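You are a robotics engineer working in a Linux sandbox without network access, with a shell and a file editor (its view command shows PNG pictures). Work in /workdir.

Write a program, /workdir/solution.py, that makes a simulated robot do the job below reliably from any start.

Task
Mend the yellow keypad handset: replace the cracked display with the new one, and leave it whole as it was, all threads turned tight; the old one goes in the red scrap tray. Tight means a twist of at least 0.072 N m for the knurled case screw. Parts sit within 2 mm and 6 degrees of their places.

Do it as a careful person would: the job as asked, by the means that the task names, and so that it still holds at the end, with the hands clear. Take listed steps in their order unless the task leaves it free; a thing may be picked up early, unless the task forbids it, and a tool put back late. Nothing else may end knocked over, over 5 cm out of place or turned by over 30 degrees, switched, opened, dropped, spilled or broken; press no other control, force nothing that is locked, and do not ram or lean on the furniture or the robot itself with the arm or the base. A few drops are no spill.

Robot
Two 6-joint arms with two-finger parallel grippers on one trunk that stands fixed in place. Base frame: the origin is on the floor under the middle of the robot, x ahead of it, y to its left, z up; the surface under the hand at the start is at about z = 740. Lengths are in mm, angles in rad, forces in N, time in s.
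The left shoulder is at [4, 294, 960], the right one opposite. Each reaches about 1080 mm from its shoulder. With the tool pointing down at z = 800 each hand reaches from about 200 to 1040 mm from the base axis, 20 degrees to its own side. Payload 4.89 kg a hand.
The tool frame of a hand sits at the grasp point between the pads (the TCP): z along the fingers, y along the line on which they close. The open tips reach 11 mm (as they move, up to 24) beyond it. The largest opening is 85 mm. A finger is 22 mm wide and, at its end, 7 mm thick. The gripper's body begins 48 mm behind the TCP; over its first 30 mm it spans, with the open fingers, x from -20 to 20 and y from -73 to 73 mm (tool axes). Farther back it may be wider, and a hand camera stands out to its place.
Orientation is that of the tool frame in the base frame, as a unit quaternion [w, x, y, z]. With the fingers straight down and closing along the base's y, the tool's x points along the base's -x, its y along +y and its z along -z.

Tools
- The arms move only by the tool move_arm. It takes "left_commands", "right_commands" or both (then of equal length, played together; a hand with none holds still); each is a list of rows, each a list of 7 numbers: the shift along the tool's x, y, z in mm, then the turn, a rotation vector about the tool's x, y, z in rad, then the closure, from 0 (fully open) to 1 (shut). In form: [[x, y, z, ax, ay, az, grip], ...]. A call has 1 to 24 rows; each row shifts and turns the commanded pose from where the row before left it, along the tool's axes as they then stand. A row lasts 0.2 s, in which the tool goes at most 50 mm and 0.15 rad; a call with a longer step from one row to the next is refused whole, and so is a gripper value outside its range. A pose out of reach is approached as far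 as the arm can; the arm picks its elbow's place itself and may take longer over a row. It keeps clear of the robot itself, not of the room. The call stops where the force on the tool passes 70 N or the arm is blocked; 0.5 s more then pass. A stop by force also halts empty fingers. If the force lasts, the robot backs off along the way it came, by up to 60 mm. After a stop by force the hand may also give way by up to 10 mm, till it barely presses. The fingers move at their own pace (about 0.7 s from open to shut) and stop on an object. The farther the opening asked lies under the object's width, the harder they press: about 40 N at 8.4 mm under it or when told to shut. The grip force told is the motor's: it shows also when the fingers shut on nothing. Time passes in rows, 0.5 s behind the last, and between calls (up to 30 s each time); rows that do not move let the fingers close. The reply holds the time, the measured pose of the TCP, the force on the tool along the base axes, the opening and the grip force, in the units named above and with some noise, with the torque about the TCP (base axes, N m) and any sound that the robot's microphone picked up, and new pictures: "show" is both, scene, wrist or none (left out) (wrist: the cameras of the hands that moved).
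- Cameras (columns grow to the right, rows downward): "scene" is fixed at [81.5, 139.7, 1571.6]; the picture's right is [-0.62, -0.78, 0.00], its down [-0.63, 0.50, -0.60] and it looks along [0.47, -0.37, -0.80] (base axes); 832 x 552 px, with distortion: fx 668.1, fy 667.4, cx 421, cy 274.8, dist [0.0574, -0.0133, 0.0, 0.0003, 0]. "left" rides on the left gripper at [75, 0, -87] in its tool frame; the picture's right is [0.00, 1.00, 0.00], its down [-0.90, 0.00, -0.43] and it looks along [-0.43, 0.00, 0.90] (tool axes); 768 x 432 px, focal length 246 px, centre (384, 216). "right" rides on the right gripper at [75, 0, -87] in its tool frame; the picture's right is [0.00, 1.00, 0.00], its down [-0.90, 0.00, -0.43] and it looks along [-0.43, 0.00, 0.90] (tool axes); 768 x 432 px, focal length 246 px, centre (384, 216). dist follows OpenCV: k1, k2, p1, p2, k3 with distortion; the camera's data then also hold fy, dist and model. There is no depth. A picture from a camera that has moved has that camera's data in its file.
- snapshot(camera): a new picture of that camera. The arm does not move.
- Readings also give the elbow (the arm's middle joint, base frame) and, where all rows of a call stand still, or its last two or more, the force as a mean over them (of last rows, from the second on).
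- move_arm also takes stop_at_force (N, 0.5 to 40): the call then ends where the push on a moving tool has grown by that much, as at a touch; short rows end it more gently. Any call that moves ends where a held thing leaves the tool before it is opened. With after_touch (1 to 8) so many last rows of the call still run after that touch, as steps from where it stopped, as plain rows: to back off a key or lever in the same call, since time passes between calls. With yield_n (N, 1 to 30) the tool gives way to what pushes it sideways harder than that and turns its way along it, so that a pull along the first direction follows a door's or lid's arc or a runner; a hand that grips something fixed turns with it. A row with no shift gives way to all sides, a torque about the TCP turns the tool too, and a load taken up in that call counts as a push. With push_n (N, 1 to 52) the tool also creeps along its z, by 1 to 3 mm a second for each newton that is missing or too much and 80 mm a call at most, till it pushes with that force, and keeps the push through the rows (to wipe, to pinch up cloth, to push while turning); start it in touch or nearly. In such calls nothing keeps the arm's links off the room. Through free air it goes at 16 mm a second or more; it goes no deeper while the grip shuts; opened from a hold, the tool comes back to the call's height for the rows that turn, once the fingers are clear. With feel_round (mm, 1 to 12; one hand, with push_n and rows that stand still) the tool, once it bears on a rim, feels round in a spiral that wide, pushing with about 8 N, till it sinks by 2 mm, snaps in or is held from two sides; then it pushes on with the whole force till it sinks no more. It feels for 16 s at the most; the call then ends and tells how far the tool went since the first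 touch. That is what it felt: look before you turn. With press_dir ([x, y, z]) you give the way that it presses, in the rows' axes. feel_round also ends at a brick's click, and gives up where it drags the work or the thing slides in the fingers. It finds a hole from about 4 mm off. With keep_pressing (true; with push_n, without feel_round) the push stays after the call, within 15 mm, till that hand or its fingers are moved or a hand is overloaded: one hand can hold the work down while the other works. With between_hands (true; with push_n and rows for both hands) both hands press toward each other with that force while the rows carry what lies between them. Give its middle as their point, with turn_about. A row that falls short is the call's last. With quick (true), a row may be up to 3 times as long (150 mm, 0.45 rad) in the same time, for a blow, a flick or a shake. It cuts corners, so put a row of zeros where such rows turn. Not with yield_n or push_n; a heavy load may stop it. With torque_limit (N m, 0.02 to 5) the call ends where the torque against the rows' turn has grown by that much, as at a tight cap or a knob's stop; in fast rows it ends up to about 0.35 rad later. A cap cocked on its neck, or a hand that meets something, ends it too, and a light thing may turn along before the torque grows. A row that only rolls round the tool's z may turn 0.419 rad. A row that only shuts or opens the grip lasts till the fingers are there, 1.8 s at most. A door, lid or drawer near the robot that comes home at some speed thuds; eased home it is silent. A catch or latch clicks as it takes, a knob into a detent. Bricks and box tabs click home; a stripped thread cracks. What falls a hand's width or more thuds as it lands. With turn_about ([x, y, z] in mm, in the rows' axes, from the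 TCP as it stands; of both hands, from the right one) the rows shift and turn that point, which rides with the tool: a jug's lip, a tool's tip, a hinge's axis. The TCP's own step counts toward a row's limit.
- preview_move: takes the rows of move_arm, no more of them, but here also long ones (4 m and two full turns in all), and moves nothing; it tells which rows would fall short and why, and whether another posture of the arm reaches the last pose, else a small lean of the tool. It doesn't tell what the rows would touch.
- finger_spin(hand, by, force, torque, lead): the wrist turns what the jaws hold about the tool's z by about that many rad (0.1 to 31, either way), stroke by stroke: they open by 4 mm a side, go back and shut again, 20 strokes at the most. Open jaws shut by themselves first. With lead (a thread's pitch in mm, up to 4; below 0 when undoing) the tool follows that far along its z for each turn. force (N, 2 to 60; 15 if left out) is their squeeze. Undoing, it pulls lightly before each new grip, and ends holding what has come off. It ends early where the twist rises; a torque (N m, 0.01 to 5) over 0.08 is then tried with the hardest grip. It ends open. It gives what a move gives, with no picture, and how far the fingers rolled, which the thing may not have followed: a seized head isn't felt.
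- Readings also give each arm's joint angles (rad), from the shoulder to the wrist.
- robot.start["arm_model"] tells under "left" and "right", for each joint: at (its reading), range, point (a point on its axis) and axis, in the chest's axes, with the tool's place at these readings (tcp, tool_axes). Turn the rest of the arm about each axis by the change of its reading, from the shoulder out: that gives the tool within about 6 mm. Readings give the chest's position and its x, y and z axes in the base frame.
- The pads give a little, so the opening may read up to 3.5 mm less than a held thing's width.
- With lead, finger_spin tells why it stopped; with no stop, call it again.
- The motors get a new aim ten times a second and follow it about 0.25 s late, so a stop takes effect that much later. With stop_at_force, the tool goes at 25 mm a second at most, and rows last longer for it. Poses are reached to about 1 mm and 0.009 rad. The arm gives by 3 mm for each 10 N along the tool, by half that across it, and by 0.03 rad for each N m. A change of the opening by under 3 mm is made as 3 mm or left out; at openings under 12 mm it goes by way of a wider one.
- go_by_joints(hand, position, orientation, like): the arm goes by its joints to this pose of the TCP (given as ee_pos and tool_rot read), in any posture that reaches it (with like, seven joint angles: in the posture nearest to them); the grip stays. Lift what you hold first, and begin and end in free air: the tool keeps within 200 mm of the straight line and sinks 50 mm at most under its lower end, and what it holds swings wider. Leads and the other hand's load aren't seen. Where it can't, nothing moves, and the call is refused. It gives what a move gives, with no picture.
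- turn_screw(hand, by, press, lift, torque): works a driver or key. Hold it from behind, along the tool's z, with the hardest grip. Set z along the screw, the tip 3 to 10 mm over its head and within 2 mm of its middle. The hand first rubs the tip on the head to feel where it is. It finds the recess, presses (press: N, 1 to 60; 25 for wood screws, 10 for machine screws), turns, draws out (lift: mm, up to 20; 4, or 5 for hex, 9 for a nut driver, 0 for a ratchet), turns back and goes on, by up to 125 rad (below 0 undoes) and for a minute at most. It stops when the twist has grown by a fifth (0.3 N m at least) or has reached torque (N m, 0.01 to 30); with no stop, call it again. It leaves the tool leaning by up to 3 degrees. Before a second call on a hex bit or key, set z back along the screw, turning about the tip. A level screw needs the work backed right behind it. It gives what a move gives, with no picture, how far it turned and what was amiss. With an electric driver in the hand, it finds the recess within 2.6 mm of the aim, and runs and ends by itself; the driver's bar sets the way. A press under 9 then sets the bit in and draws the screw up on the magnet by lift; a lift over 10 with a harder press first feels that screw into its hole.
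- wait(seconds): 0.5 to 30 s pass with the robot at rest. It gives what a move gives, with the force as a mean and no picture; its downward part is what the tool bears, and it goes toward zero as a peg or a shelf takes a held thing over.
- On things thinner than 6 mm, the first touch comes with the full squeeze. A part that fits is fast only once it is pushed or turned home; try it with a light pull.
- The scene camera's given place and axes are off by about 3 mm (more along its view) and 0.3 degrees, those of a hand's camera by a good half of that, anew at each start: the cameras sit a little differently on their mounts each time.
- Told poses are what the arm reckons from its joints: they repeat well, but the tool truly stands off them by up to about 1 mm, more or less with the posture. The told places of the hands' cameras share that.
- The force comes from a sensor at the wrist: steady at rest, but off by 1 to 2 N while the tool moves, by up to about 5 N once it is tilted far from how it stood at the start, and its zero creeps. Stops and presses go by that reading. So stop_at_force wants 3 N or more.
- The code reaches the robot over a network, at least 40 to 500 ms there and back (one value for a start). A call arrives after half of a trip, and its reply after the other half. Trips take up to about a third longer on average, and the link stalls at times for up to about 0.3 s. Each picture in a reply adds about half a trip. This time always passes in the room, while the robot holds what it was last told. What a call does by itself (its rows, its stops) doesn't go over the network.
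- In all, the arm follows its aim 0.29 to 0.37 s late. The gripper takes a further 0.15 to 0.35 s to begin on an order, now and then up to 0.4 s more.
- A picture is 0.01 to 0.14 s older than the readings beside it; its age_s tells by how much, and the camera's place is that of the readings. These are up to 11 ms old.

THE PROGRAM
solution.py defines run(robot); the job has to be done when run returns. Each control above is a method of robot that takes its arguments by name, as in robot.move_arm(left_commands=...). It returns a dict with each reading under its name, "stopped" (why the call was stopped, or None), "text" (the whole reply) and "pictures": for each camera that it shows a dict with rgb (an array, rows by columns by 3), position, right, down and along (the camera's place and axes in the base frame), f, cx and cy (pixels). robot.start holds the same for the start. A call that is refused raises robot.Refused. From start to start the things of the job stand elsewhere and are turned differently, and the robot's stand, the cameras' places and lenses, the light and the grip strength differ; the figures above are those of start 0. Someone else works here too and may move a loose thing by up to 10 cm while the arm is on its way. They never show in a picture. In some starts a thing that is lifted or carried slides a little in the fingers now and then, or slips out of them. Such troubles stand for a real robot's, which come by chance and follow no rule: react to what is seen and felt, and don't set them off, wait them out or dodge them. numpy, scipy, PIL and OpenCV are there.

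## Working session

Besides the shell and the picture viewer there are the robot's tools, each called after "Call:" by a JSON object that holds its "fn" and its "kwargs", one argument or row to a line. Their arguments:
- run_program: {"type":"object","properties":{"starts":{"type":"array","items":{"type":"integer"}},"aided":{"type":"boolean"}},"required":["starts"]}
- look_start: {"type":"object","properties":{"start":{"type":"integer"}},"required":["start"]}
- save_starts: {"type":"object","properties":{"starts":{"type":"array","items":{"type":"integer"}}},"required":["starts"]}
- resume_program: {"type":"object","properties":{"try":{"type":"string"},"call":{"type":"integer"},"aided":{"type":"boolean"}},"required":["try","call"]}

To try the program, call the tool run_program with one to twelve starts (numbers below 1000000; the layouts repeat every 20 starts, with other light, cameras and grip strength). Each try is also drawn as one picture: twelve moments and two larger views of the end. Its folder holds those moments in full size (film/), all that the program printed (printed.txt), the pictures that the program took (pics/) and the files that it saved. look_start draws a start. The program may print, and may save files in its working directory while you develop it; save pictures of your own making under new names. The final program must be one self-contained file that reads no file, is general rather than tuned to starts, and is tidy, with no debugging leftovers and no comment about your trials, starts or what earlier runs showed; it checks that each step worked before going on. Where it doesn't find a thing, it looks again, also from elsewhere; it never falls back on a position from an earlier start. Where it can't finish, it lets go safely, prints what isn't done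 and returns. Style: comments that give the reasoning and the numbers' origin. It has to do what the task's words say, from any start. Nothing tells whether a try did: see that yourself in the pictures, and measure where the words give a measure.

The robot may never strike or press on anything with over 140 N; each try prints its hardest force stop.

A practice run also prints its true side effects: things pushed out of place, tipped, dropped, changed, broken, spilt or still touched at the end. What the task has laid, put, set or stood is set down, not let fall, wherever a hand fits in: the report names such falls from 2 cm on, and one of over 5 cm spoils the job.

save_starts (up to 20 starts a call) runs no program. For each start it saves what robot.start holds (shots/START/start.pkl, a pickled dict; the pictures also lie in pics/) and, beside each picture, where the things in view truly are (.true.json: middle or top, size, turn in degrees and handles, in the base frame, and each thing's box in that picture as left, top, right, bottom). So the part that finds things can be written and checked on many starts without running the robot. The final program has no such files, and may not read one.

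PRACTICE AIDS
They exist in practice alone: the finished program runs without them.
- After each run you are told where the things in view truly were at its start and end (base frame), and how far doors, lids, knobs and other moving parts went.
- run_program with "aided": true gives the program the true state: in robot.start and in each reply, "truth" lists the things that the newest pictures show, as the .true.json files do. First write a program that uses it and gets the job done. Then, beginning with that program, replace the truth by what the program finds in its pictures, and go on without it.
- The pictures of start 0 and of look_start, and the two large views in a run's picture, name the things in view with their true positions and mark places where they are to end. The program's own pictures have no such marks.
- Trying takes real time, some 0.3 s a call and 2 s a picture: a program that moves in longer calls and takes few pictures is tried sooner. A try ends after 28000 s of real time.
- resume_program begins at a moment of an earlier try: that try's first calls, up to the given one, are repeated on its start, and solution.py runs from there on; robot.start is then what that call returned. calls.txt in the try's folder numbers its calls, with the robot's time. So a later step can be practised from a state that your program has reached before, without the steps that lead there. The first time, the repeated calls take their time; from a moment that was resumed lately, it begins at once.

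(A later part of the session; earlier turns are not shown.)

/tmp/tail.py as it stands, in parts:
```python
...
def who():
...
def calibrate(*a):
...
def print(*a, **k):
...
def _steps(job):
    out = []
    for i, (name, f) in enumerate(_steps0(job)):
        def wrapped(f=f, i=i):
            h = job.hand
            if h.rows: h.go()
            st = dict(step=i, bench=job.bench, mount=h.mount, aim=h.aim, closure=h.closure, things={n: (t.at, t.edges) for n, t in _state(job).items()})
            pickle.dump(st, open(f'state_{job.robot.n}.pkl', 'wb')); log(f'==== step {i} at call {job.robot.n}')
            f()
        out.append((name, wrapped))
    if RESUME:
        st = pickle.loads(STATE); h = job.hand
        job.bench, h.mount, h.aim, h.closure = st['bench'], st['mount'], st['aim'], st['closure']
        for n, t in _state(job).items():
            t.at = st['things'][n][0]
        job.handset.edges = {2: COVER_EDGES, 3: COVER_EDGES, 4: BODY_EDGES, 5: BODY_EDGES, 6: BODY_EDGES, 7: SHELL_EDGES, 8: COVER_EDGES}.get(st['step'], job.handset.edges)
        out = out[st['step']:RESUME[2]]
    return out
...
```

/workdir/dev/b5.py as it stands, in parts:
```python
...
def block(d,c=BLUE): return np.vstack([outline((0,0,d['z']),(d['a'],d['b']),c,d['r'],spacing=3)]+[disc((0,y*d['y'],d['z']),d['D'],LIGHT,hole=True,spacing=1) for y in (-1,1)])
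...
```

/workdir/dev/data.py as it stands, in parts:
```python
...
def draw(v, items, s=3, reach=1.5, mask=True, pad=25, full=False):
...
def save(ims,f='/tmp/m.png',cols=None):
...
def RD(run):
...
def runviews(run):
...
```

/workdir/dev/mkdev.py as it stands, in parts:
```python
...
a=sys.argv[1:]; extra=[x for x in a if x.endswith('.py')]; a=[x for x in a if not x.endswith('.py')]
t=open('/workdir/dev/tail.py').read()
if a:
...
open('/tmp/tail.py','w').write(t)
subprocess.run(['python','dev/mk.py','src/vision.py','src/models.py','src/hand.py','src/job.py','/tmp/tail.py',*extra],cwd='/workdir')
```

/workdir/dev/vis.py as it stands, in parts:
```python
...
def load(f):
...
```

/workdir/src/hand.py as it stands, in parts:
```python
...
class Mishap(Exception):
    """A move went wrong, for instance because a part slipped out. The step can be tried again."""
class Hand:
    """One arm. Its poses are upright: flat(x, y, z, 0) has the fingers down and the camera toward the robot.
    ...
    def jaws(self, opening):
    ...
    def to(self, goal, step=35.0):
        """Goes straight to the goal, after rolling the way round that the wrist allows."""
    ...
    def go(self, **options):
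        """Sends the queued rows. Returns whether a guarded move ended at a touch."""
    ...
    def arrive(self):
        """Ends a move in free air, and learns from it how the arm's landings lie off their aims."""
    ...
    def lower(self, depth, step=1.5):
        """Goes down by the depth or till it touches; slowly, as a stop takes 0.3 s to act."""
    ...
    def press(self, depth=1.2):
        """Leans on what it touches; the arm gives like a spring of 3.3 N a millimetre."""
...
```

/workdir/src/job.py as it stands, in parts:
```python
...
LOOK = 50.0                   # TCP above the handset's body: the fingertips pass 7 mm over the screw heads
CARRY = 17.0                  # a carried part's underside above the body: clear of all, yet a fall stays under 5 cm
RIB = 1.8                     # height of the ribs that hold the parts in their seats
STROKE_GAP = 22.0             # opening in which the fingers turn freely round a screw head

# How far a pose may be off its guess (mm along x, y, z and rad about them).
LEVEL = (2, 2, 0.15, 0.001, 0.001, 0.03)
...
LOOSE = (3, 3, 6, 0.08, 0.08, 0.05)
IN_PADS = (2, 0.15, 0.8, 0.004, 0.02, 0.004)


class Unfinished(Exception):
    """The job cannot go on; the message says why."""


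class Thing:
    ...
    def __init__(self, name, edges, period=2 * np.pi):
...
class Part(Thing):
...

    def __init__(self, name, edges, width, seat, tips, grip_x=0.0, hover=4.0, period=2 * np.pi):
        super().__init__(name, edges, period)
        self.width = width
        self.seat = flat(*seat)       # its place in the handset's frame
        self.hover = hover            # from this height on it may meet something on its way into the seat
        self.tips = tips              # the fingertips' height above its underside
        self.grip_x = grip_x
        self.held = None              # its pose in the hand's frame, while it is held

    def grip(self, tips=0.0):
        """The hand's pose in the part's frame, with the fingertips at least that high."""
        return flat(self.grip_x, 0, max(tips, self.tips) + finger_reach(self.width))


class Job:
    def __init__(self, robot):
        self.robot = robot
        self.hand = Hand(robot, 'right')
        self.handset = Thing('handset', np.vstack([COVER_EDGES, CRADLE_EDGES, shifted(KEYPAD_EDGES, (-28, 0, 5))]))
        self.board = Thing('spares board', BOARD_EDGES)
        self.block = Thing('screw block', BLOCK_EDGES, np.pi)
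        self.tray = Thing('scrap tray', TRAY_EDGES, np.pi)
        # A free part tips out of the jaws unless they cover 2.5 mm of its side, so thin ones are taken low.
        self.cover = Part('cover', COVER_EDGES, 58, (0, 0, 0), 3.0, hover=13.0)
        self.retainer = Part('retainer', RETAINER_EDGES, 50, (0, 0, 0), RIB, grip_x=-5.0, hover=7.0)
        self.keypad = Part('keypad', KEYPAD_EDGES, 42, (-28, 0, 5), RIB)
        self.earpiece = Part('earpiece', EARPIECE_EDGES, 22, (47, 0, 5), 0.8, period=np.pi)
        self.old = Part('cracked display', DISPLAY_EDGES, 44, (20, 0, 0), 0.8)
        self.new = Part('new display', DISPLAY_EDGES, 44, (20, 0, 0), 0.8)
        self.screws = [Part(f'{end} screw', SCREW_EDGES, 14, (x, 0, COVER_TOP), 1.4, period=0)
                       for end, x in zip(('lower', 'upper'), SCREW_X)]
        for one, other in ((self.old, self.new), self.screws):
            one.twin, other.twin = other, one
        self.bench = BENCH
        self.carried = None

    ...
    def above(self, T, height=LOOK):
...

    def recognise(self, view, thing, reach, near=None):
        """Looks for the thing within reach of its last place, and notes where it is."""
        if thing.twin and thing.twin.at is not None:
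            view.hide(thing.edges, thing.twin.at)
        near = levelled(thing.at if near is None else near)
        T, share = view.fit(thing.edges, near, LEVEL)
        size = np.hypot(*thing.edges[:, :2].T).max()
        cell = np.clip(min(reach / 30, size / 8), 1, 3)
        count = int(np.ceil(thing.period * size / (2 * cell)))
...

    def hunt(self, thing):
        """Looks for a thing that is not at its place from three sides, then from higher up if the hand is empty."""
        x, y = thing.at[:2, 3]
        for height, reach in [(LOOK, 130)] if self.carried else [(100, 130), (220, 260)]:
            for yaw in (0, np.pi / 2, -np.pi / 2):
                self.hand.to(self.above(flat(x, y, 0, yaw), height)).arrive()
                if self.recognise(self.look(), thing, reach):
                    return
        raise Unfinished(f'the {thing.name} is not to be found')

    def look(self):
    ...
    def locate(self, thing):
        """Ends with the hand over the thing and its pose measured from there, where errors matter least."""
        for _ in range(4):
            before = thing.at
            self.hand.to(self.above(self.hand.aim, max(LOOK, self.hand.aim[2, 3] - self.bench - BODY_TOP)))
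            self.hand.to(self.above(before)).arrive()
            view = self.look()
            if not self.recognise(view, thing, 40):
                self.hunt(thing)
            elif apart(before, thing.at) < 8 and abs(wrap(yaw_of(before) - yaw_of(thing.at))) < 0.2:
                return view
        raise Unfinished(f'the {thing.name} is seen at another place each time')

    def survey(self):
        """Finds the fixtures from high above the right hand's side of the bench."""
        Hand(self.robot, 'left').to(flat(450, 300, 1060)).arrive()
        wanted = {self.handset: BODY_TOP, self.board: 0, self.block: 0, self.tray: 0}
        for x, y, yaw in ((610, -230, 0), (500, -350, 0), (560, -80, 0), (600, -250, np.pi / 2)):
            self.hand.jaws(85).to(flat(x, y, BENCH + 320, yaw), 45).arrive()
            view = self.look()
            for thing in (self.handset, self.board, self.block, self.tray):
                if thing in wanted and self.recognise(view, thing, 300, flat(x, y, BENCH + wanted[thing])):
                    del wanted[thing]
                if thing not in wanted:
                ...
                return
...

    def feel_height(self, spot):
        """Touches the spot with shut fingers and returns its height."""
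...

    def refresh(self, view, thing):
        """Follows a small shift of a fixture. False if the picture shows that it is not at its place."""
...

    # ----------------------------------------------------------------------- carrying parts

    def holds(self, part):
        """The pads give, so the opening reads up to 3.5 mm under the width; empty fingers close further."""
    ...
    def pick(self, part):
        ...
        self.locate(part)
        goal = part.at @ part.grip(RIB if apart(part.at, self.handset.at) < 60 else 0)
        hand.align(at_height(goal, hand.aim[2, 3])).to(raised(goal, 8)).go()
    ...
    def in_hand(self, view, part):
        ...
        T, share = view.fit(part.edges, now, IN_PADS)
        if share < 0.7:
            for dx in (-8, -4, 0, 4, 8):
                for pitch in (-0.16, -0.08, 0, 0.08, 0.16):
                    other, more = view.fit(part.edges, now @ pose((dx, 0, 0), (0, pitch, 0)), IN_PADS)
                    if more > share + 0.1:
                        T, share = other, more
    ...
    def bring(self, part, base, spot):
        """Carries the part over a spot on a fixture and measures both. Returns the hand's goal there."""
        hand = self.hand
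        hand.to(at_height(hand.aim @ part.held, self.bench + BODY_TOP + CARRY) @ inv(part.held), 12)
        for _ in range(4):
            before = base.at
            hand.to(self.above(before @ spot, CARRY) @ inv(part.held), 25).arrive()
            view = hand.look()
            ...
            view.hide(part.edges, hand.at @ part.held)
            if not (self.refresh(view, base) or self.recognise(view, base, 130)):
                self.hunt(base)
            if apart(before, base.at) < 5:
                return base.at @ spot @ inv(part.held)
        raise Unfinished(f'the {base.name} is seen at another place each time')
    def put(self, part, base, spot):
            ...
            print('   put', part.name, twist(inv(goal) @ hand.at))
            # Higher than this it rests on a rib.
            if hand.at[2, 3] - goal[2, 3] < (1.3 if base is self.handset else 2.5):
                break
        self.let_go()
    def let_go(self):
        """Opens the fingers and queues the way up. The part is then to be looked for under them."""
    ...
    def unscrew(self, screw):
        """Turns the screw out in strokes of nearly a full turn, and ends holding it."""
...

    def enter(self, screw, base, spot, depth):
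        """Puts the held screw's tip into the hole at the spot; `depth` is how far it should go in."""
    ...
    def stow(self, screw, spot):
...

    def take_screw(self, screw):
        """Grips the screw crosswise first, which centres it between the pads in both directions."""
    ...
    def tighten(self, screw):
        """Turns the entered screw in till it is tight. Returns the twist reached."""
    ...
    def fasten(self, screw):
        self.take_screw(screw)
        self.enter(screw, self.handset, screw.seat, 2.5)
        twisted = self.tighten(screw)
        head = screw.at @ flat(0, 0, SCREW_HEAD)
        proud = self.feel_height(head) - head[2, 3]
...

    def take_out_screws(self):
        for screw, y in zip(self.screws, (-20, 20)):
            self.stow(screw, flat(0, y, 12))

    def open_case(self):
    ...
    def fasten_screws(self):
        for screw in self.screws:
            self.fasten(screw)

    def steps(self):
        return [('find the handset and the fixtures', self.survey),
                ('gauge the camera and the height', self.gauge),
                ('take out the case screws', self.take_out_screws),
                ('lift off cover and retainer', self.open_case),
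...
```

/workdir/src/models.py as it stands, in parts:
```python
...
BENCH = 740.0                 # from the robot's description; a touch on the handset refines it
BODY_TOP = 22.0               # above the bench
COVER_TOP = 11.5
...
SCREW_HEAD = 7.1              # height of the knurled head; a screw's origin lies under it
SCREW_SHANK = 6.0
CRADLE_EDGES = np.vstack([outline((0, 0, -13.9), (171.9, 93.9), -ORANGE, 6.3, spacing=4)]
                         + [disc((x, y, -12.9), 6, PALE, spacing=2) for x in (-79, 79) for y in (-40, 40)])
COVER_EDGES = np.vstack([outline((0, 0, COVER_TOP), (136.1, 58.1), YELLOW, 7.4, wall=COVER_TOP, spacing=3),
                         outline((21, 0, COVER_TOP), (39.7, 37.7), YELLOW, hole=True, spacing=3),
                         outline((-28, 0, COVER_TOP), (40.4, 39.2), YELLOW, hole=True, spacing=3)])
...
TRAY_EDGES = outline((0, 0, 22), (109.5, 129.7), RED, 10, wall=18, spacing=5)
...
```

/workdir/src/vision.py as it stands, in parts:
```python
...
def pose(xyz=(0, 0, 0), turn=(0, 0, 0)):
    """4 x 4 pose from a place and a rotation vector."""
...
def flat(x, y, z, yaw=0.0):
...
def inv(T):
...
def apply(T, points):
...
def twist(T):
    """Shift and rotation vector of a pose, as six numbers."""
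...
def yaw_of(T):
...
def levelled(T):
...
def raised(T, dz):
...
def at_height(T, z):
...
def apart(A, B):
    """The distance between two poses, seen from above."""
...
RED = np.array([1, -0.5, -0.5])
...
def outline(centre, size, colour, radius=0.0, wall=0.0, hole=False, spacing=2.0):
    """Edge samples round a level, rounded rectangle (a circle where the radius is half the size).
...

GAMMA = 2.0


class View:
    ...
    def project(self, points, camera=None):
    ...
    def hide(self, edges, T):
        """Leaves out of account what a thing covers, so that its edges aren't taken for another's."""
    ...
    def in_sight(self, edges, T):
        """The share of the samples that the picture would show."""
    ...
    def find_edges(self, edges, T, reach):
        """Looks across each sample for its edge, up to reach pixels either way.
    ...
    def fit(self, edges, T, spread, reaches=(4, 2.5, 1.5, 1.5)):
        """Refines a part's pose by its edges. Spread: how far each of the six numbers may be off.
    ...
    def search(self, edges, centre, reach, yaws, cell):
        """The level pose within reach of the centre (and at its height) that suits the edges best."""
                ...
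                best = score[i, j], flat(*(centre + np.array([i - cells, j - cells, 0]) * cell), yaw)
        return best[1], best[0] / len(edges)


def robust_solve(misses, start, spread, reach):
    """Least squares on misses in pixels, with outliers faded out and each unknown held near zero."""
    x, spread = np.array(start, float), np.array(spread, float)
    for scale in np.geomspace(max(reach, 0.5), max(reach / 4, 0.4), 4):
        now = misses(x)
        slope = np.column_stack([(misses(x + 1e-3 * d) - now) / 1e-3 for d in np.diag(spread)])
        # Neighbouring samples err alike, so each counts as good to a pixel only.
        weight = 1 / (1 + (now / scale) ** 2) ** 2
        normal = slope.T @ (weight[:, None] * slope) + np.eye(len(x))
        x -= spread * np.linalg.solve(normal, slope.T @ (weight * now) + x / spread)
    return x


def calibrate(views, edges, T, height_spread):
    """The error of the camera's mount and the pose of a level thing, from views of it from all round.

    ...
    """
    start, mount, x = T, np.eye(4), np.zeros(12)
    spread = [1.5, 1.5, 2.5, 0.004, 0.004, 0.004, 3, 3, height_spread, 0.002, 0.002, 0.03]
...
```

View /tmp/m.png

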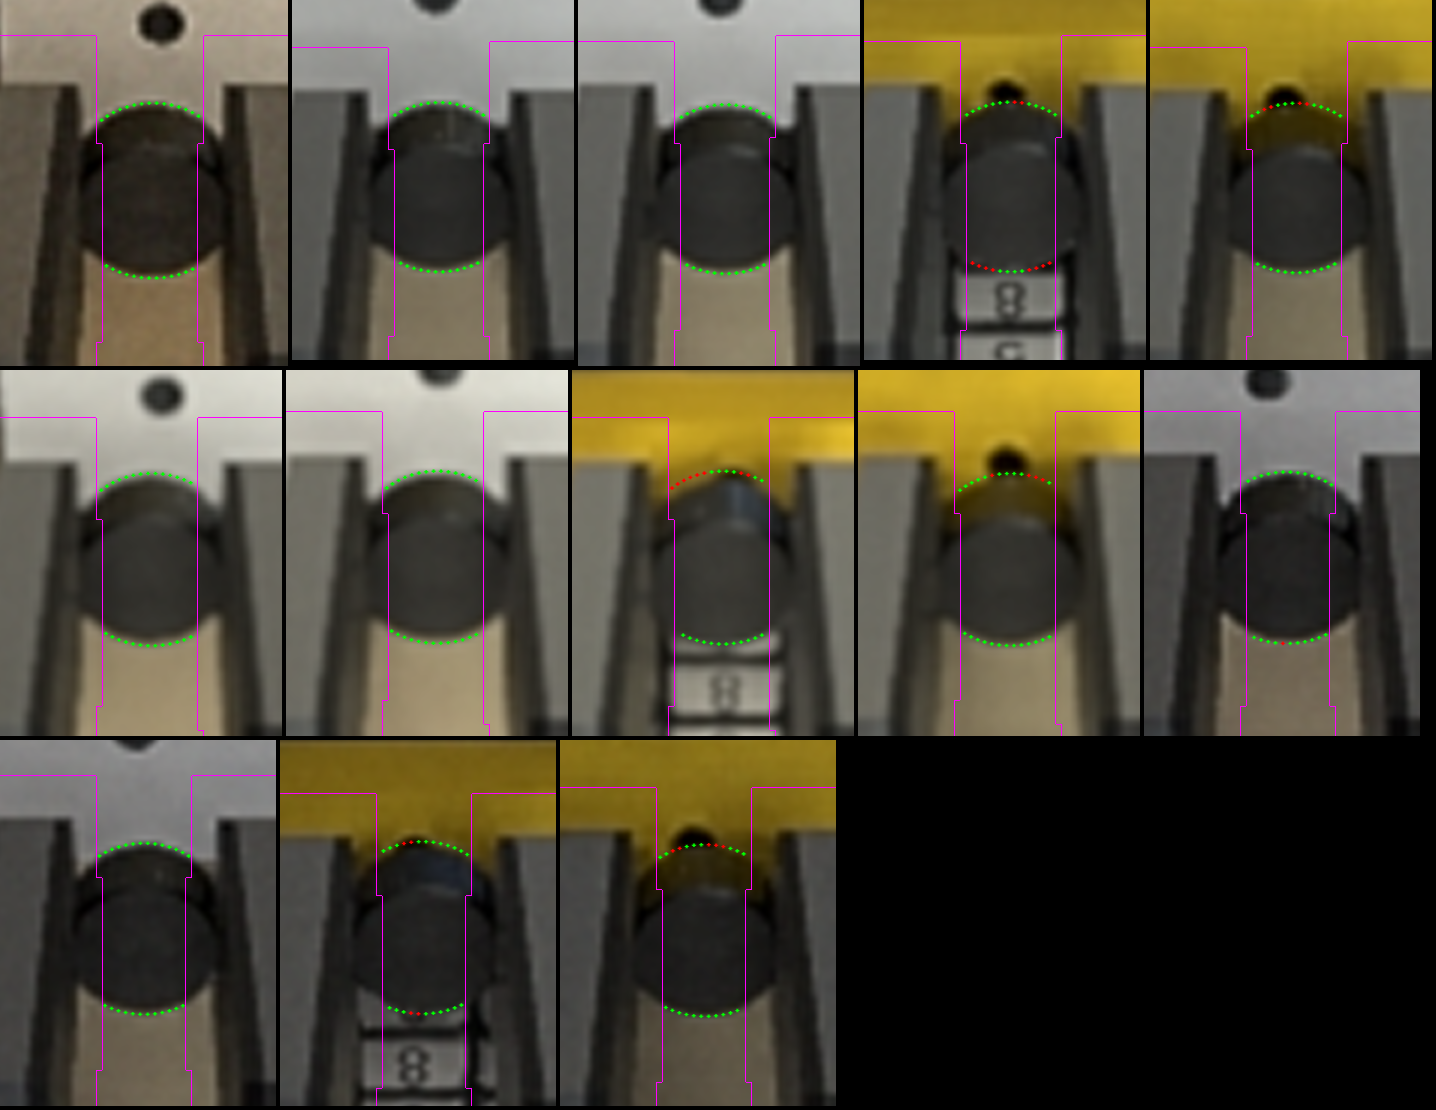

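```bash
cd /workdir && cp -r src src_bak_019 && grep -E "lower<enter|press<enter" runs/019_start2[456]/debug.txt | cut -c1-150 | grep press; python - <<'E'
import json,glob
f=glob.glob('/workdir/shots/0/**/*.true.json',recursive=True)[0]
d=json.load(open(f)); print(json.dumps(d)[:900])
E
```

```text
runs/019_start24/debug.txt:#33 t=92.0 press<enter<stow<take_out_screws n=3 [534.90 -379.10 777.20 | 0 2 2] F=[-0.22, 0.17, 2.67] Tz=0.01 w=13.6 ff=38.
runs/019_start24/debug.txt:#55 t=161.3 press<enter<stow<take_out_screws n=3 [534.80 -339.20 776.70 | -2 -2 4] F=[-0.67, -0.39, 2.46] Tz=0.02 w=13.6 ff
runs/019_start24/debug.txt:#164 t=325.4 press<enter<fasten<fasten_screws n=3 [574.00 -209.70 802.00 | 4 2 -2] F=[-1.06, -0.29, 2.26] Tz=0.01 w=13.6 ff
runs/019_start24/debug.txt:#199 t=408.4 press<enter<fasten<fasten_screws n=3 [696.30 -209.80 802.20 | 0 -2 2] F=[-0.55, 0.8, 2.36] Tz=0.0 w=13.6 ff=37
runs/019_start25/debug.txt:#33 t=95.6 press<enter<stow<take_out_screws n=3 [534.10 -380.10 777.10 | 2 2 4] F=[-0.55, -0.21, 3.23] Tz=0.03 w=13.7 ff=42
runs/019_start25/debug.txt:#55 t=167.8 press<enter<stow<take_out_screws n=3 [534.40 -340.60 776.40 | -4 -2 0] F=[-0.32, -0.05, 3.38] Tz=0.01 w=13.7 ff
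runs/019_start25/debug.txt:#160 t=339.5 press<enter<fasten<fasten_screws n=3 [573.30 -210.30 802.00 | -2 2 6] F=[-1.39, 0.15, 3.37] Tz=0.01 w=13.7 ff=
runs/019_start25/debug.txt:#195 t=429.0 press<enter<fasten<fasten_screws n=3 [694.10 -209.90 801.60 | -2 -2 2] F=[-0.16, -0.25, 3.03] Tz=-0.01 w=13.7 
runs/019_start26/debug.txt:#33 t=91.3 press<enter<stow<take_out_screws n=3 [534.40 -479.90 777.30 | 2 4 2] F=[-0.26, 0.13, 3.4] Tz=-0.01 w=13.1 ff=35.
runs/019_start26/debug.txt:#55 t=161.8 press<enter<stow<take_out_screws n=3 [534.80 -439.50 776.90 | -4 -2 -2] F=[0.06, 0.04, 3.19] Tz=-0.01 w=13.1 ff
runs/019_start26/debug.txt:#155 t=321.3 press<enter<fasten<fasten_screws n=3 [573.90 -310.40 802.20 | -2 -0 2] F=[0.27, 0.65, 2.95] Tz=0.0 w=13.1 ff=3
runs/019_start26/debug.txt:#190 t=406.1 press<enter<fasten<fasten_screws n=3 [695.40 -310.10 802.40 | 2 -0 0] F=[0.31, 0.53, 2.95] Tz=0.01 w=13.1 ff=3
{"time_s": 0.0, "things": [{"name": "new display", "centre": [428.0, -62.0, 754.0], "size": [44.0, 46.0, 4.0], "yaw": -87.0, "tilt": 0, "foot_top_z": [752.0, 756.0], "box": [354, 379, 402, 424]}, {"name": "display retainer", "centre": [535.0, -210.0, 765.0], "size": [50.0, 106.0, 6.0], "yaw": -90.0, "tilt": 0, "foot_top_z": [762.0, 768.0], "box": [388, 263, 423, 280]}, {"name": "keypad", "centre": [507.0, -210.0, 771.0], "size": [42.0, 42.0, 7.0], "yaw": -90.0, "tilt": 0, "foot_top_z": [767.0, 774.0], "box": [407, 283, 445, 313]}, {"name": "yellow front cover", "centre": [535.0, -210.0, 768.0], "size": [58.0, 136.0, 11.0], "yaw": -90.0, "tilt": 0, "foot_top_z": [762.0, 773.0], "box": [373, 249, 458, 329]}, {"name": "knurled case screw", "centre": [474.0, -210.0, 774.0], "size": [14.0, 14.0, 13.0], "yaw": -90.0, "tilt": 0, "foot_top_z": [768.0, 781.0], "box": [436, 305, 446, 316]}, {"name
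```

```bash
cd /workdir && python - <<'E'
s=open('src/job.py').read()
def rep(a,b,cnt=1):
    global s
    assert s.count(a)==cnt,(s.count(a),a)
    s=s.replace(a,b)
def between(a,b,new):
    global s
    i=s.index(a); j=s.index(b,i); s=s[:i]+new+s[j:]

rep('''CARRY = 17.0                  # a carried part's underside above the body: clear of all, yet a fall stays under 5 cm
RIB = 1.8                     # height of the ribs that hold the parts in their seats
''','''RIB = 2.4                     # height of the ribs that hold the parts in their seats
''')
rep("IN_PADS = (2, 0.15, 0.8, 0.004, 0.02, 0.004)","IN_PADS = (2, 0.7, 0.8, 0.004, 0.02, 0.008)")
between("    def __init__(self, name, edges, width, seat, tips","    def grip(",'''    def __init__(self, name, edges, width, seat, tips, grip_x=0.0, hover=4.0, carry=17.0, period=2 * np.pi):
        super().__init__(name, edges, period)
        self.width = width
        self.seat = flat(*seat)       # its place in the handset's frame
        self.tips = tips              # the fingertips' height above its underside
        self.grip_x = grip_x
        self.hover = hover            # from this height on it may meet something on its way into the seat
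        self.carry = carry            # height above the handset's body: clear of all, yet under 5 cm from the bench
        self.held = None              # its pose in the hand's frame, while it is held

''')
rep("(0, 0, 0), RIB, grip_x","(0, 0, 0), 1.8, grip_x")
rep("(-28, 0, 5), RIB)","(-28, 0, 5), 1.8)")
rep("1.4, period=0)","1.4, carry=25.0, period=0)")
rep("part.grip(RIB if apart","part.grip(1.8 if apart")

between("    def recognise(","    def hunt(",'''    def floor(self, T):
        """The height of the tray's floor, the board or the bench, whichever lies under the place."""
        for fixture, half, height in ((self.tray, (55, 65), 4), (self.board, (145, 100), 5)):
            if np.all(np.abs((inv(fixture.at) @ T)[:2, 3]) < half):
                return self.bench + height
        return self.bench

    def recognise(self, view, thing, reach, near=None):
        """Looks for the thing within reach of its last place, and notes where it is."""
        if thing.twin and thing.twin.at is not None:
            view.hide(thing.edges, thing.twin.at)
        near, is_part = levelled(thing.at if near is None else near), isinstance(thing, Part)
        T, share = view.fit(thing.edges, near, LEVEL)
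        # A part that has fallen or been moved may lie on a floor, a stand or the handset.
        for z in [near[2, 3]] + [self.bench + dz for dz in (2.5, 9, 12, BODY_TOP) if is_part]:
            if share > 0.85:
                break
            guess = view.find(thing.edges, at_height(near, z), reach, thing.period)
            if is_part and z < self.bench + 6:
                guess = view.seen_at(guess, self.floor(guess))
            other, more = view.fit(thing.edges, guess, LEVEL)
            if more > share + 0.08:
                T, share = other, more
        if share < 0.8 and is_part and thing.period:
            other, more = view.fit(thing.edges, T, LOOSE)
            if more > share + 0.15:
                T, share = other, more
        if thing.period > np.pi:
            # The outlines are nearly symmetric, so only the finer edges tell the ends apart.
            other, more = view.fit(thing.edges, T @ flat(0, 0, 0, np.pi), LEVEL)
            if more > share + 0.03:
                T, share = other, more
        # Of a thing at a new place, more has to show before it is believed.
        if share < 0.5 or view.in_sight(thing.edges, T) < (0.25 if apart(T, near) < 5 else 0.45):
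            return False
        thing.at = T if is_part else at_height(levelled(T), near[2, 3])
        return True

''')

between("    def survey(","    def feel_height(",'''    def survey(self, things, height):
        """Finds things that stand at that height, from far above the right hand's side of the bench."""
        wanted = list(things)
        for x, y, yaw in ((610, -230, 0), (500, -350, 0), (560, -80, 0), (600, -250, np.pi / 2)):
            self.hand.jaws(85).to(flat(x, y, BENCH + 320, yaw), 45).arrive()
            view = self.look()
            for thing in (self.handset, *things):
                if thing in wanted and self.recognise(view, thing, 300, flat(x, y, height)):
                    wanted.remove(thing)
                if thing not in wanted:
                    view.hide(thing.edges, thing.at)
            if not wanted:
                return
        raise Unfinished('not found: ' + ', '.join(thing.name for thing in wanted))

    def gauge(self):
        """Finds the camera's true place on the hand and the handset's true pose."""
        hand, handset = self.hand, self.handset
        views = []
        for yaw in (np.pi / 2, -np.pi / 2, 0):
            hand.to(self.above(flat(*handset.at[:3, 3], yaw)), 45).arrive()
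            views.append(self.look())
        edges = np.vstack([COVER_EDGES, CRADLE_EDGES])
        hand.mount, T, share = calibrate(views, edges, handset.at, 2.0)
        if share < 0.6:
            raise Mishap('the views of the handset do not agree')
        # Pictures from above cannot tell a high camera from a low bench; a touch on a screw head can.
        top = self.feel_height(T @ self.screws[0].seat @ flat(0, 0, SCREW_HEAD))
        self.bench = top - SCREW_HEAD - COVER_TOP - BODY_TOP
        hand.mount, T, _ = calibrate(views, edges, at_height(levelled(T), self.bench + BODY_TOP), 0.01)
        # Which end is which is settled now, and the opened handset would not show it.
        handset.at, handset.edges, handset.period = levelled(T), COVER_EDGES, np.pi
        for part in (self.cover, self.retainer, self.keypad, self.earpiece, self.old, *self.screws):
            part.at = handset.at @ part.seat

''')
between("    def refresh(","    # ----------------------------------------------------------------------- carrying",'''    def refresh(self, view, fixture):
        """Measures a fixture anew if enough of it shows. False if it is neither at its place nor near it."""
        return view.in_sight(fixture.edges, fixture.at) < 0.3 or self.recognise(view, fixture, 130)

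''')
rep('''        if share < 0.7:
            for dx in (-8, -4, 0, 4, 8):
                for pitch in (-0.16, -0.08, 0, 0.08, 0.16):
''','''        if share < 0.7:
            for dx in (-8, -4, 0, 4, 8):
                # A screw's outline looks the same at any pitch.
                for pitch in (-0.16, -0.08, 0, 0.08, 0.16) if part.period else (0,):
''')
rep("self.bench + BODY_TOP + CARRY)","self.bench + BODY_TOP + part.carry)")
rep("self.above(before @ spot, CARRY)","self.above(before @ spot, part.carry)")
rep('''            if not (self.refresh(view, base) or self.recognise(view, base, 130)):
                self.hunt(base)
            if apart(before, base.at) < 5:
                return''','''            if not self.refresh(view, base):
                self.hunt(base)
            if apart(before, base.at) < 5:
                return''')
rep('''            # Higher than this it rests on a rib.
            if hand.at[2, 3] - goal[2, 3] < (1.3 if base is self.handset else 2.5):
''','''            # Higher than this it rests on something. Low fingers stop on the ribs, with the part between them.
            if hand.at[2, 3] - goal[2, 3] < (1.0 + max(RIB - part.tips, 0) if base is self.handset else 2.5):
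''')
between("    def enter(","    def take_screw(",'''    def dab(self, goal, clearance):
        """Comes down on the goal from that far above it, till it touches. Returns the hand's height there."""
        hand = self.hand
        hand.to(at_height(hand.aim, max(hand.aim[2, 3], goal[2, 3] + clearance)))
        hand.to(raised(goal, clearance), 6).go()
        hand.lower(clearance + SCREW_SHANK + 2)
        hand.press()
        return hand.at[2, 3]

    def enter(self, screw, base, spot):
        """Puts the held screw's tip into the hole at the spot."""
        gripped = screw.held
        self.bring(screw, base, spot)
        # A picture cannot tell a slide downward from one sideways; a touch beside the hole can.
        on_hole = raised(base.at @ spot, SCREW_SHANK)
        surface = self.dab(on_hole @ flat(0, 7, 0) @ inv(gripped), 5)
        seen, screw.held = screw.held, at_height(gripped, on_hole[2, 3] - surface)
        print('   enter', twist(gripped)[:3], twist(seen)[:3], twist(screw.held)[:3])
        if apart(seen, gripped) > 1.4 or abs(screw.held[2, 3] - gripped[2, 3]) > 1.4:
            self.bring(screw, base, spot)
            if base is self.handset and apart(screw.held, gripped) > 1.4:
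                raise Mishap(f'the {screw.name} has slid off the wrist\\'s axis')
        # The holes take a tip that is 0.5 mm off. A screw that has tipped in the pads points along them.
        misses = [(0, 0), (0.8, 0), (-0.8, 0), (0, 0.8), (0, -0.8)]
        if base is self.block:
            misses += [(1.6, 0), (-1.6, 0), (2.4, 0), (-2.4, 0), (3.2, 0), (-3.2, 0)]
        for dx, dy in misses:
            goal = at_height(base.at @ spot @ flat(dx, dy, 0) @ inv(screw.held), surface)
            if self.dab(goal, 3) < surface - 1.5:
                return
        raise Mishap(f'the {screw.name} does not find its hole')

    def park(self, screw):
        """Stands the held screw in its hole in the block."""
        spot = flat(0, 20 * np.sign(screw.seat[0, 3]), 12)
        for _ in range(3):
            try:
                self.enter(screw, self.block, spot)
                break
            except Mishap as mishap:
                print(f'{screw.name}: {mishap}')
                if not self.holds(screw):
                    break
        self.let_go()
        screw.at = self.block.at @ spot
        self.hand.to(self.above(screw.at)).arrive()
        if not self.recognise(self.look(), screw, 10) or apart(screw.at, self.block.at @ spot) > 2.5:
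            raise Unfinished(f'the {screw.name} is not in the block')

''')
rep('''        self.take_screw(screw)
        self.enter(screw, self.handset, screw.seat, 2.5)
        twisted = self.tighten(screw)
''','''        for _ in range(4):
            try:
                self.take_screw(screw)
                self.enter(screw, self.handset, screw.seat)
                break
            except Mishap as mishap:
                print(f'{screw.name}: {mishap}')
                if self.carried and self.holds(screw):
                    self.park(screw)
                else:
                    self.let_go()
        else:
            raise Unfinished(f'the {screw.name} would not go into its hole')
        twisted = self.tighten(screw)
''')
rep('''        for screw, y in zip(self.screws, (-20, 20)):
            self.stow(screw, flat(0, y, 12))
''','''        for screw in self.screws:
            self.unscrew(screw)
            self.park(screw)
''')
rep('''    def take_out_screws(self):''','''    def find_handset(self):
        Hand(self.robot, 'left').to(flat(450, 300, 1060)).arrive()
        for _ in range(3):
            self.survey([self.handset], BENCH + BODY_TOP)
            try:
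                return self.gauge()
            except Mishap as mishap:
                print(f'handset: {mishap}')
        raise Unfinished('the handset cannot be measured')

    def find_fixtures(self):
        self.survey([self.board, self.block, self.tray], self.bench)

    def take_out_screws(self):''')
rep('''        return [('find the handset and the fixtures', self.survey),
                ('gauge the camera and the height', self.gauge),
''','''        return [('find and measure the handset', self.find_handset),
                ('find spares board, screw block and scrap tray', self.find_fixtures),
''')
open('src/job.py','w').write(s)

s=open('src/vision.py').read()
rep('''        return best[1], best[0] / len(edges)
''','''        return best[1]

    def find(self, edges, near, reach, period):
        """Searches coarsely through all turns that look different, then finely round the best."""
        size = np.hypot(edges[:, 0], edges[:, 1]).max()
        cell = np.clip(min(reach / 30, size / 8), 1, 3)
        # One step of the turn moves the farthest edge by two cells.
        step = 2 * cell / size
        turns = np.arange(-period / 2, period / 2, step) if period else np.zeros(1)
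        T = self.search(edges, near[:3, 3], reach, yaw_of(near) + turns, cell)
        turns = step * np.linspace(-0.75, 0.75, 7) if period else turns
        return self.search(edges, T[:3, 3], 2 * cell, yaw_of(T) + turns, max(cell / 3, 0.7))

    def seen_at(self, T, z):
        """The pose at another height that lies on the same line of sight."""
        ray = T[:3, 3] - self.camera[:3, 3]
        return pose(ray * (z - T[2, 3]) / ray[2]) @ T
''')
open('src/vision.py','w').write(s)
E
cat dev/t1.py; sed -i "s/^        job.handset.edges = {2/        job.handset.period = np.pi\n        job.handset.edges = {1: COVER_EDGES, 2/" dev/tail.py
```

```text
from data import *
from job import *
import pickle,time
np.set_printoptions(suppress=True,precision=2,linewidth=200)
for s in range(0,20):
    d=pickle.load(open(f'/workdir/shots/{s}/start.pkl','rb'))
    class R: start=d
    j=Job(R); v=View(d['pictures']['right'],j.hand.at@FLIP,85,np.eye(4)); out=[]; t=time.time()
    for th,z in {j.handset:22,j.board:0,j.block:0,j.tray:0}.items():
        ok=j.recognise(v,th,300,flat(620,-230,740+z))
        out.append(f'{th.at[0,3]:.0f},{th.at[1,3]:.0f},{th.at[2,3]:.0f} {np.degrees(yaw_of(th.at)):.0f} q{v.fit(th.edges,th.at,LEVEL)[1]:.2f}' if ok else '-')
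    print(s,' | '.join(out),round(time.time()-t,1))
```

```bash
cd /workdir && python - <<'E'
s=open('src/job.py').read()
i=s.index("# How far a pose may be off its guess"); j=s.index("\n\nclass Unfinished")
block=s[i:j]; s=s[:i].rstrip('\n')+'\n'+s[j:]
s=s.replace('''        hand.mount, T, share = calibrate(views, edges, handset.at, 2.0)
        if share < 0.6:''','''        _, T, share = calibrate(views, edges, handset.at, 2.0)
        if share < 0.6:''')
open('src/job.py','w').write(s)
s=open('src/vision.py').read()
s=s.replace("GAMMA = 2.0\n","GAMMA = 2.0\n\n"+block)
i=s.index("    start, mount, x = T, np.eye(4), np.zeros(12)")
s=s[:i]+'''    sightings = [view.find_edges(edges, view.fit(edges, view.find(edges, T, 15, 0), LOOSE)[0], 1.5)
                 for view in views]

    def misses(c):
        thing, mount = T @ pose(c[6:9], c[9:]), pose(c[:3], c[3:6])
        return np.concatenate([np.sum((view.project(apply(thing, points), view.told @ mount) - place)
                                      * across, 1)[found]
                               for view, (points, across, place, found) in zip(views, sightings)])

    x, spread = np.zeros(12), [1.5, 1.5, 2.5, 0.004, 0.004, 0.004, 3, 3, height_spread, 0.002, 0.002, 0.03]
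    for reach in (30, 7, 1.5, 1.5):
        x = robust_solve(misses, x, spread, reach)
    share = np.sum(np.abs(misses(x)) < 0.7) / sum(len(found) for *_, found in sightings)
    return pose(x[:3], x[3:6]), T @ pose(x[6:9], x[9:]), share
'''
open('src/vision.py','w').write(s)
E
cat > /tmp/a.py <<'E'
import sys,time; sys.path.insert(0,'/workdir/dev')
from data import *
from models import *
np.set_printoptions(suppress=True,precision=2,linewidth=200)
for run in ('009_start1','010_start2','011_start22','019_start23','019_start24','019_start25','019_start26'):
    try: V=runviews(run)
    except Exception as e: print(run,e); continue
    L=open(RD(run)+'/debug.txt').read().split('\n')
    old=[l for l in L if 'calibrate' in l]; print(run, old[-1])
    a=np.array(re.findall(r'\[([-\d. |]+)\]',old[-1])[1].replace('|','').split(),float)
    views=[view(f.file) for f in V.values() if f.who.endswith('gauge')]
    e=np.vstack([COVER_EDGES,CRADLE_EDGES])
    for off in ((0,0,0),(-5,4,0.02),(6,-6,-0.02)):
        t=time.time()
        m,T,q=calibrate(views,e,flat(a[0]+off[0],a[1]+off[1],762,off[2]),2.0)
        m,T,q=calibrate(views,e,at_height(levelled(T),a[2]),0.01)
        print('    ',twist(m)*[1,1,1,1e3,1e3,1e3],twist(T)*[1,1,1,1e3,1e3,1e3],round(q,2),round(time.time()-t,1))
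E
python /tmp/a.py; cd dev; sed -i 's/for th,z in {j.handset:22,j.board:0,j.block:0,j.tray:0}.items():/for th,z in {j.handset:22,j.board:0,j.block:0,j.tray:0}.items():/' t1.py; python t1.py
```

```text
009_start1 list index out of range
010_start2 list index out of range
011_start22       calibrate mount [2.32 0.01 0.03 | 3 1 -1] at [685.30 -260.82 762.06 | -0 -0 0] q=0.90
     [ 2.3   0.03  0.05  3.26  0.74 -1.14] [ 685.29 -260.82  762.06   -0.14   -0.42    0.29] 0.9 0.5
     [ 2.3   0.02  0.05  3.17  0.74 -1.15] [ 685.29 -260.82  762.06   -0.18   -0.44    0.31] 0.9 0.4
     [ 2.3   0.02  0.05  3.2   0.74 -1.13] [ 685.29 -260.82  762.06   -0.16   -0.44    0.29] 0.9 0.4
019_start23       calibrate mount [0.86 1.81 3.46 | 1 0 -0] at [635.50 -209.69 761.56 | 0 2 0] q=0.89
     [ 0.85  1.85  3.47  1.2   0.15 -0.38] [ 635.51 -209.69  761.56    0.42    1.76    0.48] 0.89 0.4
     [ 0.85  1.85  3.47  1.21  0.17 -0.38] [ 635.51 -209.69  761.56    0.42    1.76    0.49] 0.89 0.5
     [ 0.85  1.86  3.47  1.25  0.14 -0.38] [ 635.51 -209.69  761.56    0.42    1.72    0.49] 0.89 0.5
019_start24       calibrate mount [0.44 0.45 -1.29 | 2 3 1] at [634.77 -209.17 761.66 | 2 0 1] q=0.88
     [ 0.39  0.52 -1.28  2.72  2.92  1.15] [ 634.77 -209.18  761.66    1.66    0.51    0.62] 0.88 0.5
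     [ 0.38  0.52 -1.28  2.77  2.94  1.15] [ 634.77 -209.18  761.66    1.65    0.51    0.62] 0.88 0.5
     [ 0.39  0.51 -1.28  2.7   2.92  1.16] [ 634.77 -209.18  761.66    1.68    0.51    0.61] 0.88 0.5
019_start25       calibrate mount [1.15 1.04 1.16 | -2 -0 -1] at [633.66 -210.16 761.56 | -0 1 1] q=0.89
     [ 1.18  0.98  1.16 -1.93 -0.48 -0.92] [ 633.65 -210.15  761.56   -0.1     0.79    0.98] 0.89 0.5
     [ 1.18  0.98  1.16 -1.91 -0.47 -0.93] [ 633.65 -210.15  761.56   -0.09    0.78    0.98] 0.89 0.5
     [ 1.19  0.98  1.16 -1.94 -0.48 -0.92] [ 633.65 -210.15  761.56   -0.1     0.79    0.98] 0.89 0.5
019_start26       calibrate mount [-0.17 1.18 0.59 | -0 -2 -1] at [634.81 -309.73 761.96 | -0 -1 0] q=0.90
     [-0.2   1.17  0.59 -0.49 -2.28 -0.98] [ 634.8  -309.74  761.96   -0.22   -1.25    0.13] 0.9 0.4
     [-0.2   1.16  0.59 -0.51 -2.29 -0.99] [ 634.8  -309.74  761.96   -0.23   -1.28    0.17] 0.9 0.4
     [-0.2   1.17  0.59 -0.47 -2.29 -0.98] [ 634.8  -309.74  761.96   -0.21   -1.24    0.11] 0.9 0.4
0 534,-212,762 -0 q0.70 | 523,-3,740 3 q0.67 | 435,-361,740 0 q1.00 | 575,-390,740 0 q0.68 4.7
1 - | 704,-81,740 -4 q0.93 | 634,-412,740 0 q1.00 | - 4.6
2 684,-261,762 -0 q0.78 | 657,-61,740 2 q0.95 | 585,-411,740 0 q1.00 | 727,-442,740 -0 q0.50 4.6
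3 - | 594,-20,740 10 q0.87 | 535,-362,740 0 q1.00 | 675,-391,740 -0 q0.69 4.7
4 636,-211,762 0 q0.81 | 604,-3,740 -7 q0.84 | 537,-361,740 0 q1.00 | 679,-390,740 1 q0.56 4.7
5 637,-210,762 -0 q0.78 | 586,-37,740 0 q0.99 | 537,-361,740 0 q1.00 | 681,-392,740 0 q0.50 4.7
6 635,-309,762 -0 q0.78 | 596,-101,740 -5 q0.83 | 534,-460,740 -0 q1.00 | 677,-491,740 -0 q0.56 4.8
7 - | 707,-49,740 5 q0.97 | 634,-412,740 0 q1.00 | - 4.7
8 - | 637,15,740 0 q0.60 | 586,-359,740 0 q1.00 | - 4.7
9 635,-207,762 0 q0.72 | 592,-46,740 -4 q0.68 | 534,-359,740 0 q0.88 | 678,-387,740 0 q0.50 4.7
10 - | 596,-101,740 3 q0.91 | 534,-410,740 0 q1.00 | - 4.7
11 - | 596,-55,740 -3 q0.85 | 537,-363,740 0 q1.00 | 678,-393,740 0 q0.57 4.8
12 536,-209,762 0 q0.67 | 509,-34,740 -13 q0.87 | 436,-359,740 1 q0.84 | - 4.8
13 - | 585,-20,740 -2 q0.93 | 533,-358,740 0 q1.00 | 674,-387,740 -0 q0.52 4.8
14 740,-208,762 0 q0.56 | 718,-35,740 -5 q0.68 | 638,-359,740 0 q1.00 | - 4.8
15 685,-209,762 0 q0.71 | 658,-32,740 12 q0.91 | 586,-359,740 0 q1.00 | - 4.7
16 534,-214,762 -0 q0.82 | 517,-42,740 9 q0.61 | 435,-362,740 0 q1.00 | 574,-391,740 0 q0.66 4.7
17 - | 601,-34,740 12 q0.98 | 537,-364,740 0 q1.00 | 680,-392,740 0 q0.57 4.8
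18 635,-210,762 -0 q0.74 | 613,-19,740 9 q0.81 | 535,-361,740 0 q1.00 | - 4.8
19 686,-260,762 0 q0.65 | 654,-56,740 -2 q0.84 | 585,-410,740 0 q1.00 | - 4.7
```

```bash
cd /workdir && cat > /tmp/a.py <<'E'
import sys,time; sys.path.insert(0,'/workdir/dev')
from data import *
from job import *
np.set_printoptions(suppress=True,precision=2,linewidth=200)
ims=[]
for run,xy in (('011_start22',(725,-440)),('019_start23',(675,-390)),('019_start25',(675,-390)),('019_start26',(675,-490))):
    V=runviews(run); v=list(V.values())[0]()
    T=v.find(TRAY_EDGES,flat(610,-230,740),300,np.pi); T,q=v.fit(TRAY_EDGES,T,LEVEL); print(twist(T),q)
    ims.append(draw(v,[(TRAY_EDGES,T)],s=6,pad=10))
save(ims,cols=2)
E
python /tmp/a.py
```

```text
[ 729.72 -441.62  740.01    0.      0.     -0.  ] 0.5411764705882353
[ 676.98 -389.72  739.99    0.      0.      0.  ] 0.8020833333333334
[ 675.18 -390.64  739.99    0.      0.      0.  ] 0.84375
[ 676.11 -490.29  740.      0.      0.     -0.01] 0.7708333333333334
```

View /tmp/m.png

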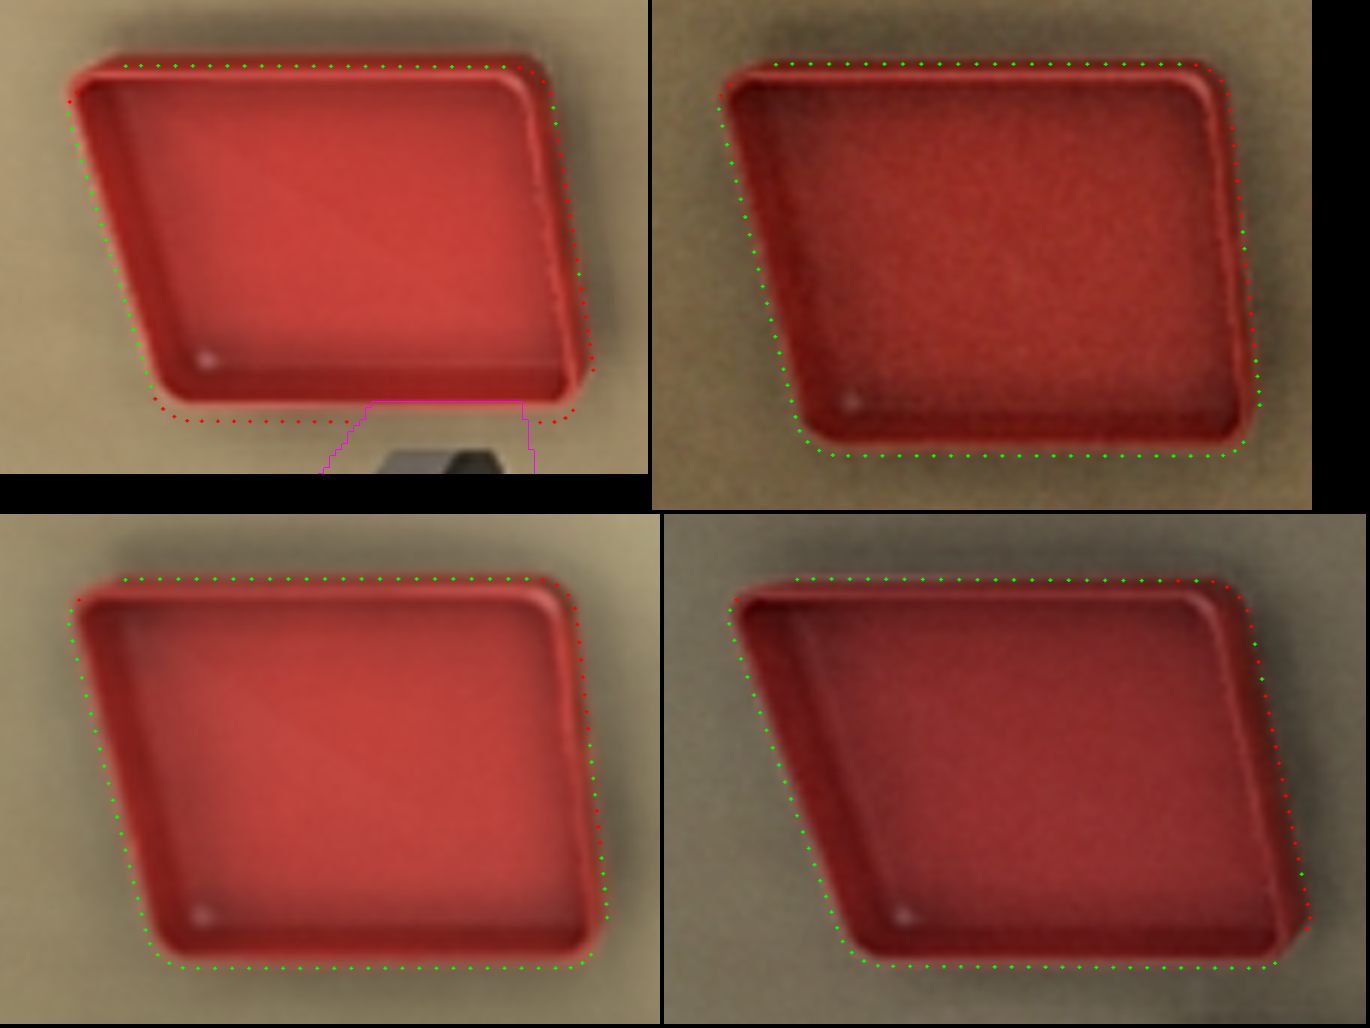

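```bash
cd /workdir && cat > /tmp/a.py <<'E'
import sys,time; sys.path.insert(0,'/workdir/dev')
from data import *
from job import *
import vision
np.set_printoptions(suppress=True,precision=2,linewidth=200)
vs=[(list(runviews(run).values())[0](),xy) for run,xy in (('011_start22',(725,-440)),('019_start23',(675,-390)),('019_start24',(675,-390)),('019_start25',(675,-390)),('019_start26',(675,-490)))]
for wall in (10,12,14,16,18,20,22):
  for sz in ((109.5,129.7),(108.5,128.7)):
    e=outline((0,0,22),sz,RED,10,wall=wall,spacing=5); o=[]
    for v,xy in vs:
        T,q=v.fit(e,flat(*xy,740),LEVEL); o.append(f'{T[0,3]-xy[0]:.1f},{T[1,3]-xy[1]:.1f} q{q:.2f}')
    print(wall,sz,' | '.join(o))
E
python /tmp/a.py
```

```text
10 (109.5, 129.7) 1.6,-1.8 q0.84 | 1.1,0.1 q0.94 | 1.0,1.3 q0.94 | -0.7,-0.5 q0.91 | 0.5,-0.3 q0.66
10 (108.5, 128.7) 1.4,-2.3 q0.98 | 1.1,-0.1 q0.91 | 0.9,1.1 q0.92 | -0.7,-1.0 q0.81 | 1.1,-1.0 q0.64
12 (109.5, 129.7) 2.4,-1.6 q0.70 | 1.5,0.2 q0.89 | 1.3,1.4 q0.92 | -0.6,-0.6 q0.91 | 0.7,-0.3 q0.67
12 (108.5, 128.7) 1.9,-2.3 q0.85 | 1.3,-0.3 q0.93 | 1.1,0.9 q0.94 | -0.4,-1.0 q0.89 | 0.4,-0.8 q0.61
14 (109.5, 129.7) 2.8,-1.5 q0.62 | 1.6,0.3 q0.81 | 1.5,1.4 q0.88 | -0.3,-0.6 q0.90 | 0.9,-0.2 q0.75
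14 (108.5, 128.7) 2.5,-2.1 q0.72 | 1.5,-0.4 q0.91 | 1.4,0.9 q0.94 | -0.2,-1.0 q0.91 | 0.9,-0.7 q0.64
16 (109.5, 129.7) 3.9,-1.5 q0.56 | 1.7,0.2 q0.81 | 1.4,1.4 q0.81 | 0.0,-0.6 q0.85 | 1.1,-0.2 q0.76
16 (108.5, 128.7) 3.1,-2.0 q0.65 | 1.8,-0.3 q0.86 | 1.7,0.9 q0.90 | -0.2,-1.1 q0.90 | 1.2,-0.6 q0.66
18 (109.5, 129.7) 4.6,-1.6 q0.55 | 1.2,0.2 q0.56 | 0.9,1.3 q0.57 | 0.3,-0.6 q0.83 | 1.1,-0.3 q0.77
18 (108.5, 128.7) 3.8,-1.9 q0.59 | 2.1,-0.2 q0.79 | 1.9,0.9 q0.86 | 0.1,-1.1 q0.88 | 1.4,-0.7 q0.70
20 (109.5, 129.7) 5.1,-1.6 q0.53 | 1.1,0.2 q0.56 | 0.9,1.3 q0.55 | 0.4,-0.7 q0.82 | 1.2,-0.2 q0.65
20 (108.5, 128.7) 4.6,-2.0 q0.56 | 2.2,-0.2 q0.79 | 1.9,0.9 q0.82 | 0.5,-1.0 q0.82 | 1.5,-0.7 q0.75
22 (109.5, 129.7) 1.1,-1.5 q0.45 | 1.0,0.3 q0.53 | 0.8,1.4 q0.52 | 0.1,-0.6 q0.56 | 1.3,-0.2 q0.60
22 (108.5, 128.7) 5.3,-2.1 q0.56 | 1.8,-0.2 q0.54 | 1.5,0.9 q0.56 | 0.7,-1.1 q0.82 | 1.6,-0.7 q0.72
```

```bash
cd /workdir && sed -i 's/^TRAY_EDGES = .*/TRAY_EDGES = outline((0, 0, 22), (109.5, 129.7), RED, 10, wall=12, spacing=5)   # its wall tapers, so less of it shows/' src/models.py && python dev/mkdev.py && python -c "import ast;ast.parse(open('solution.py').read())"
```

```text
(no output)
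```

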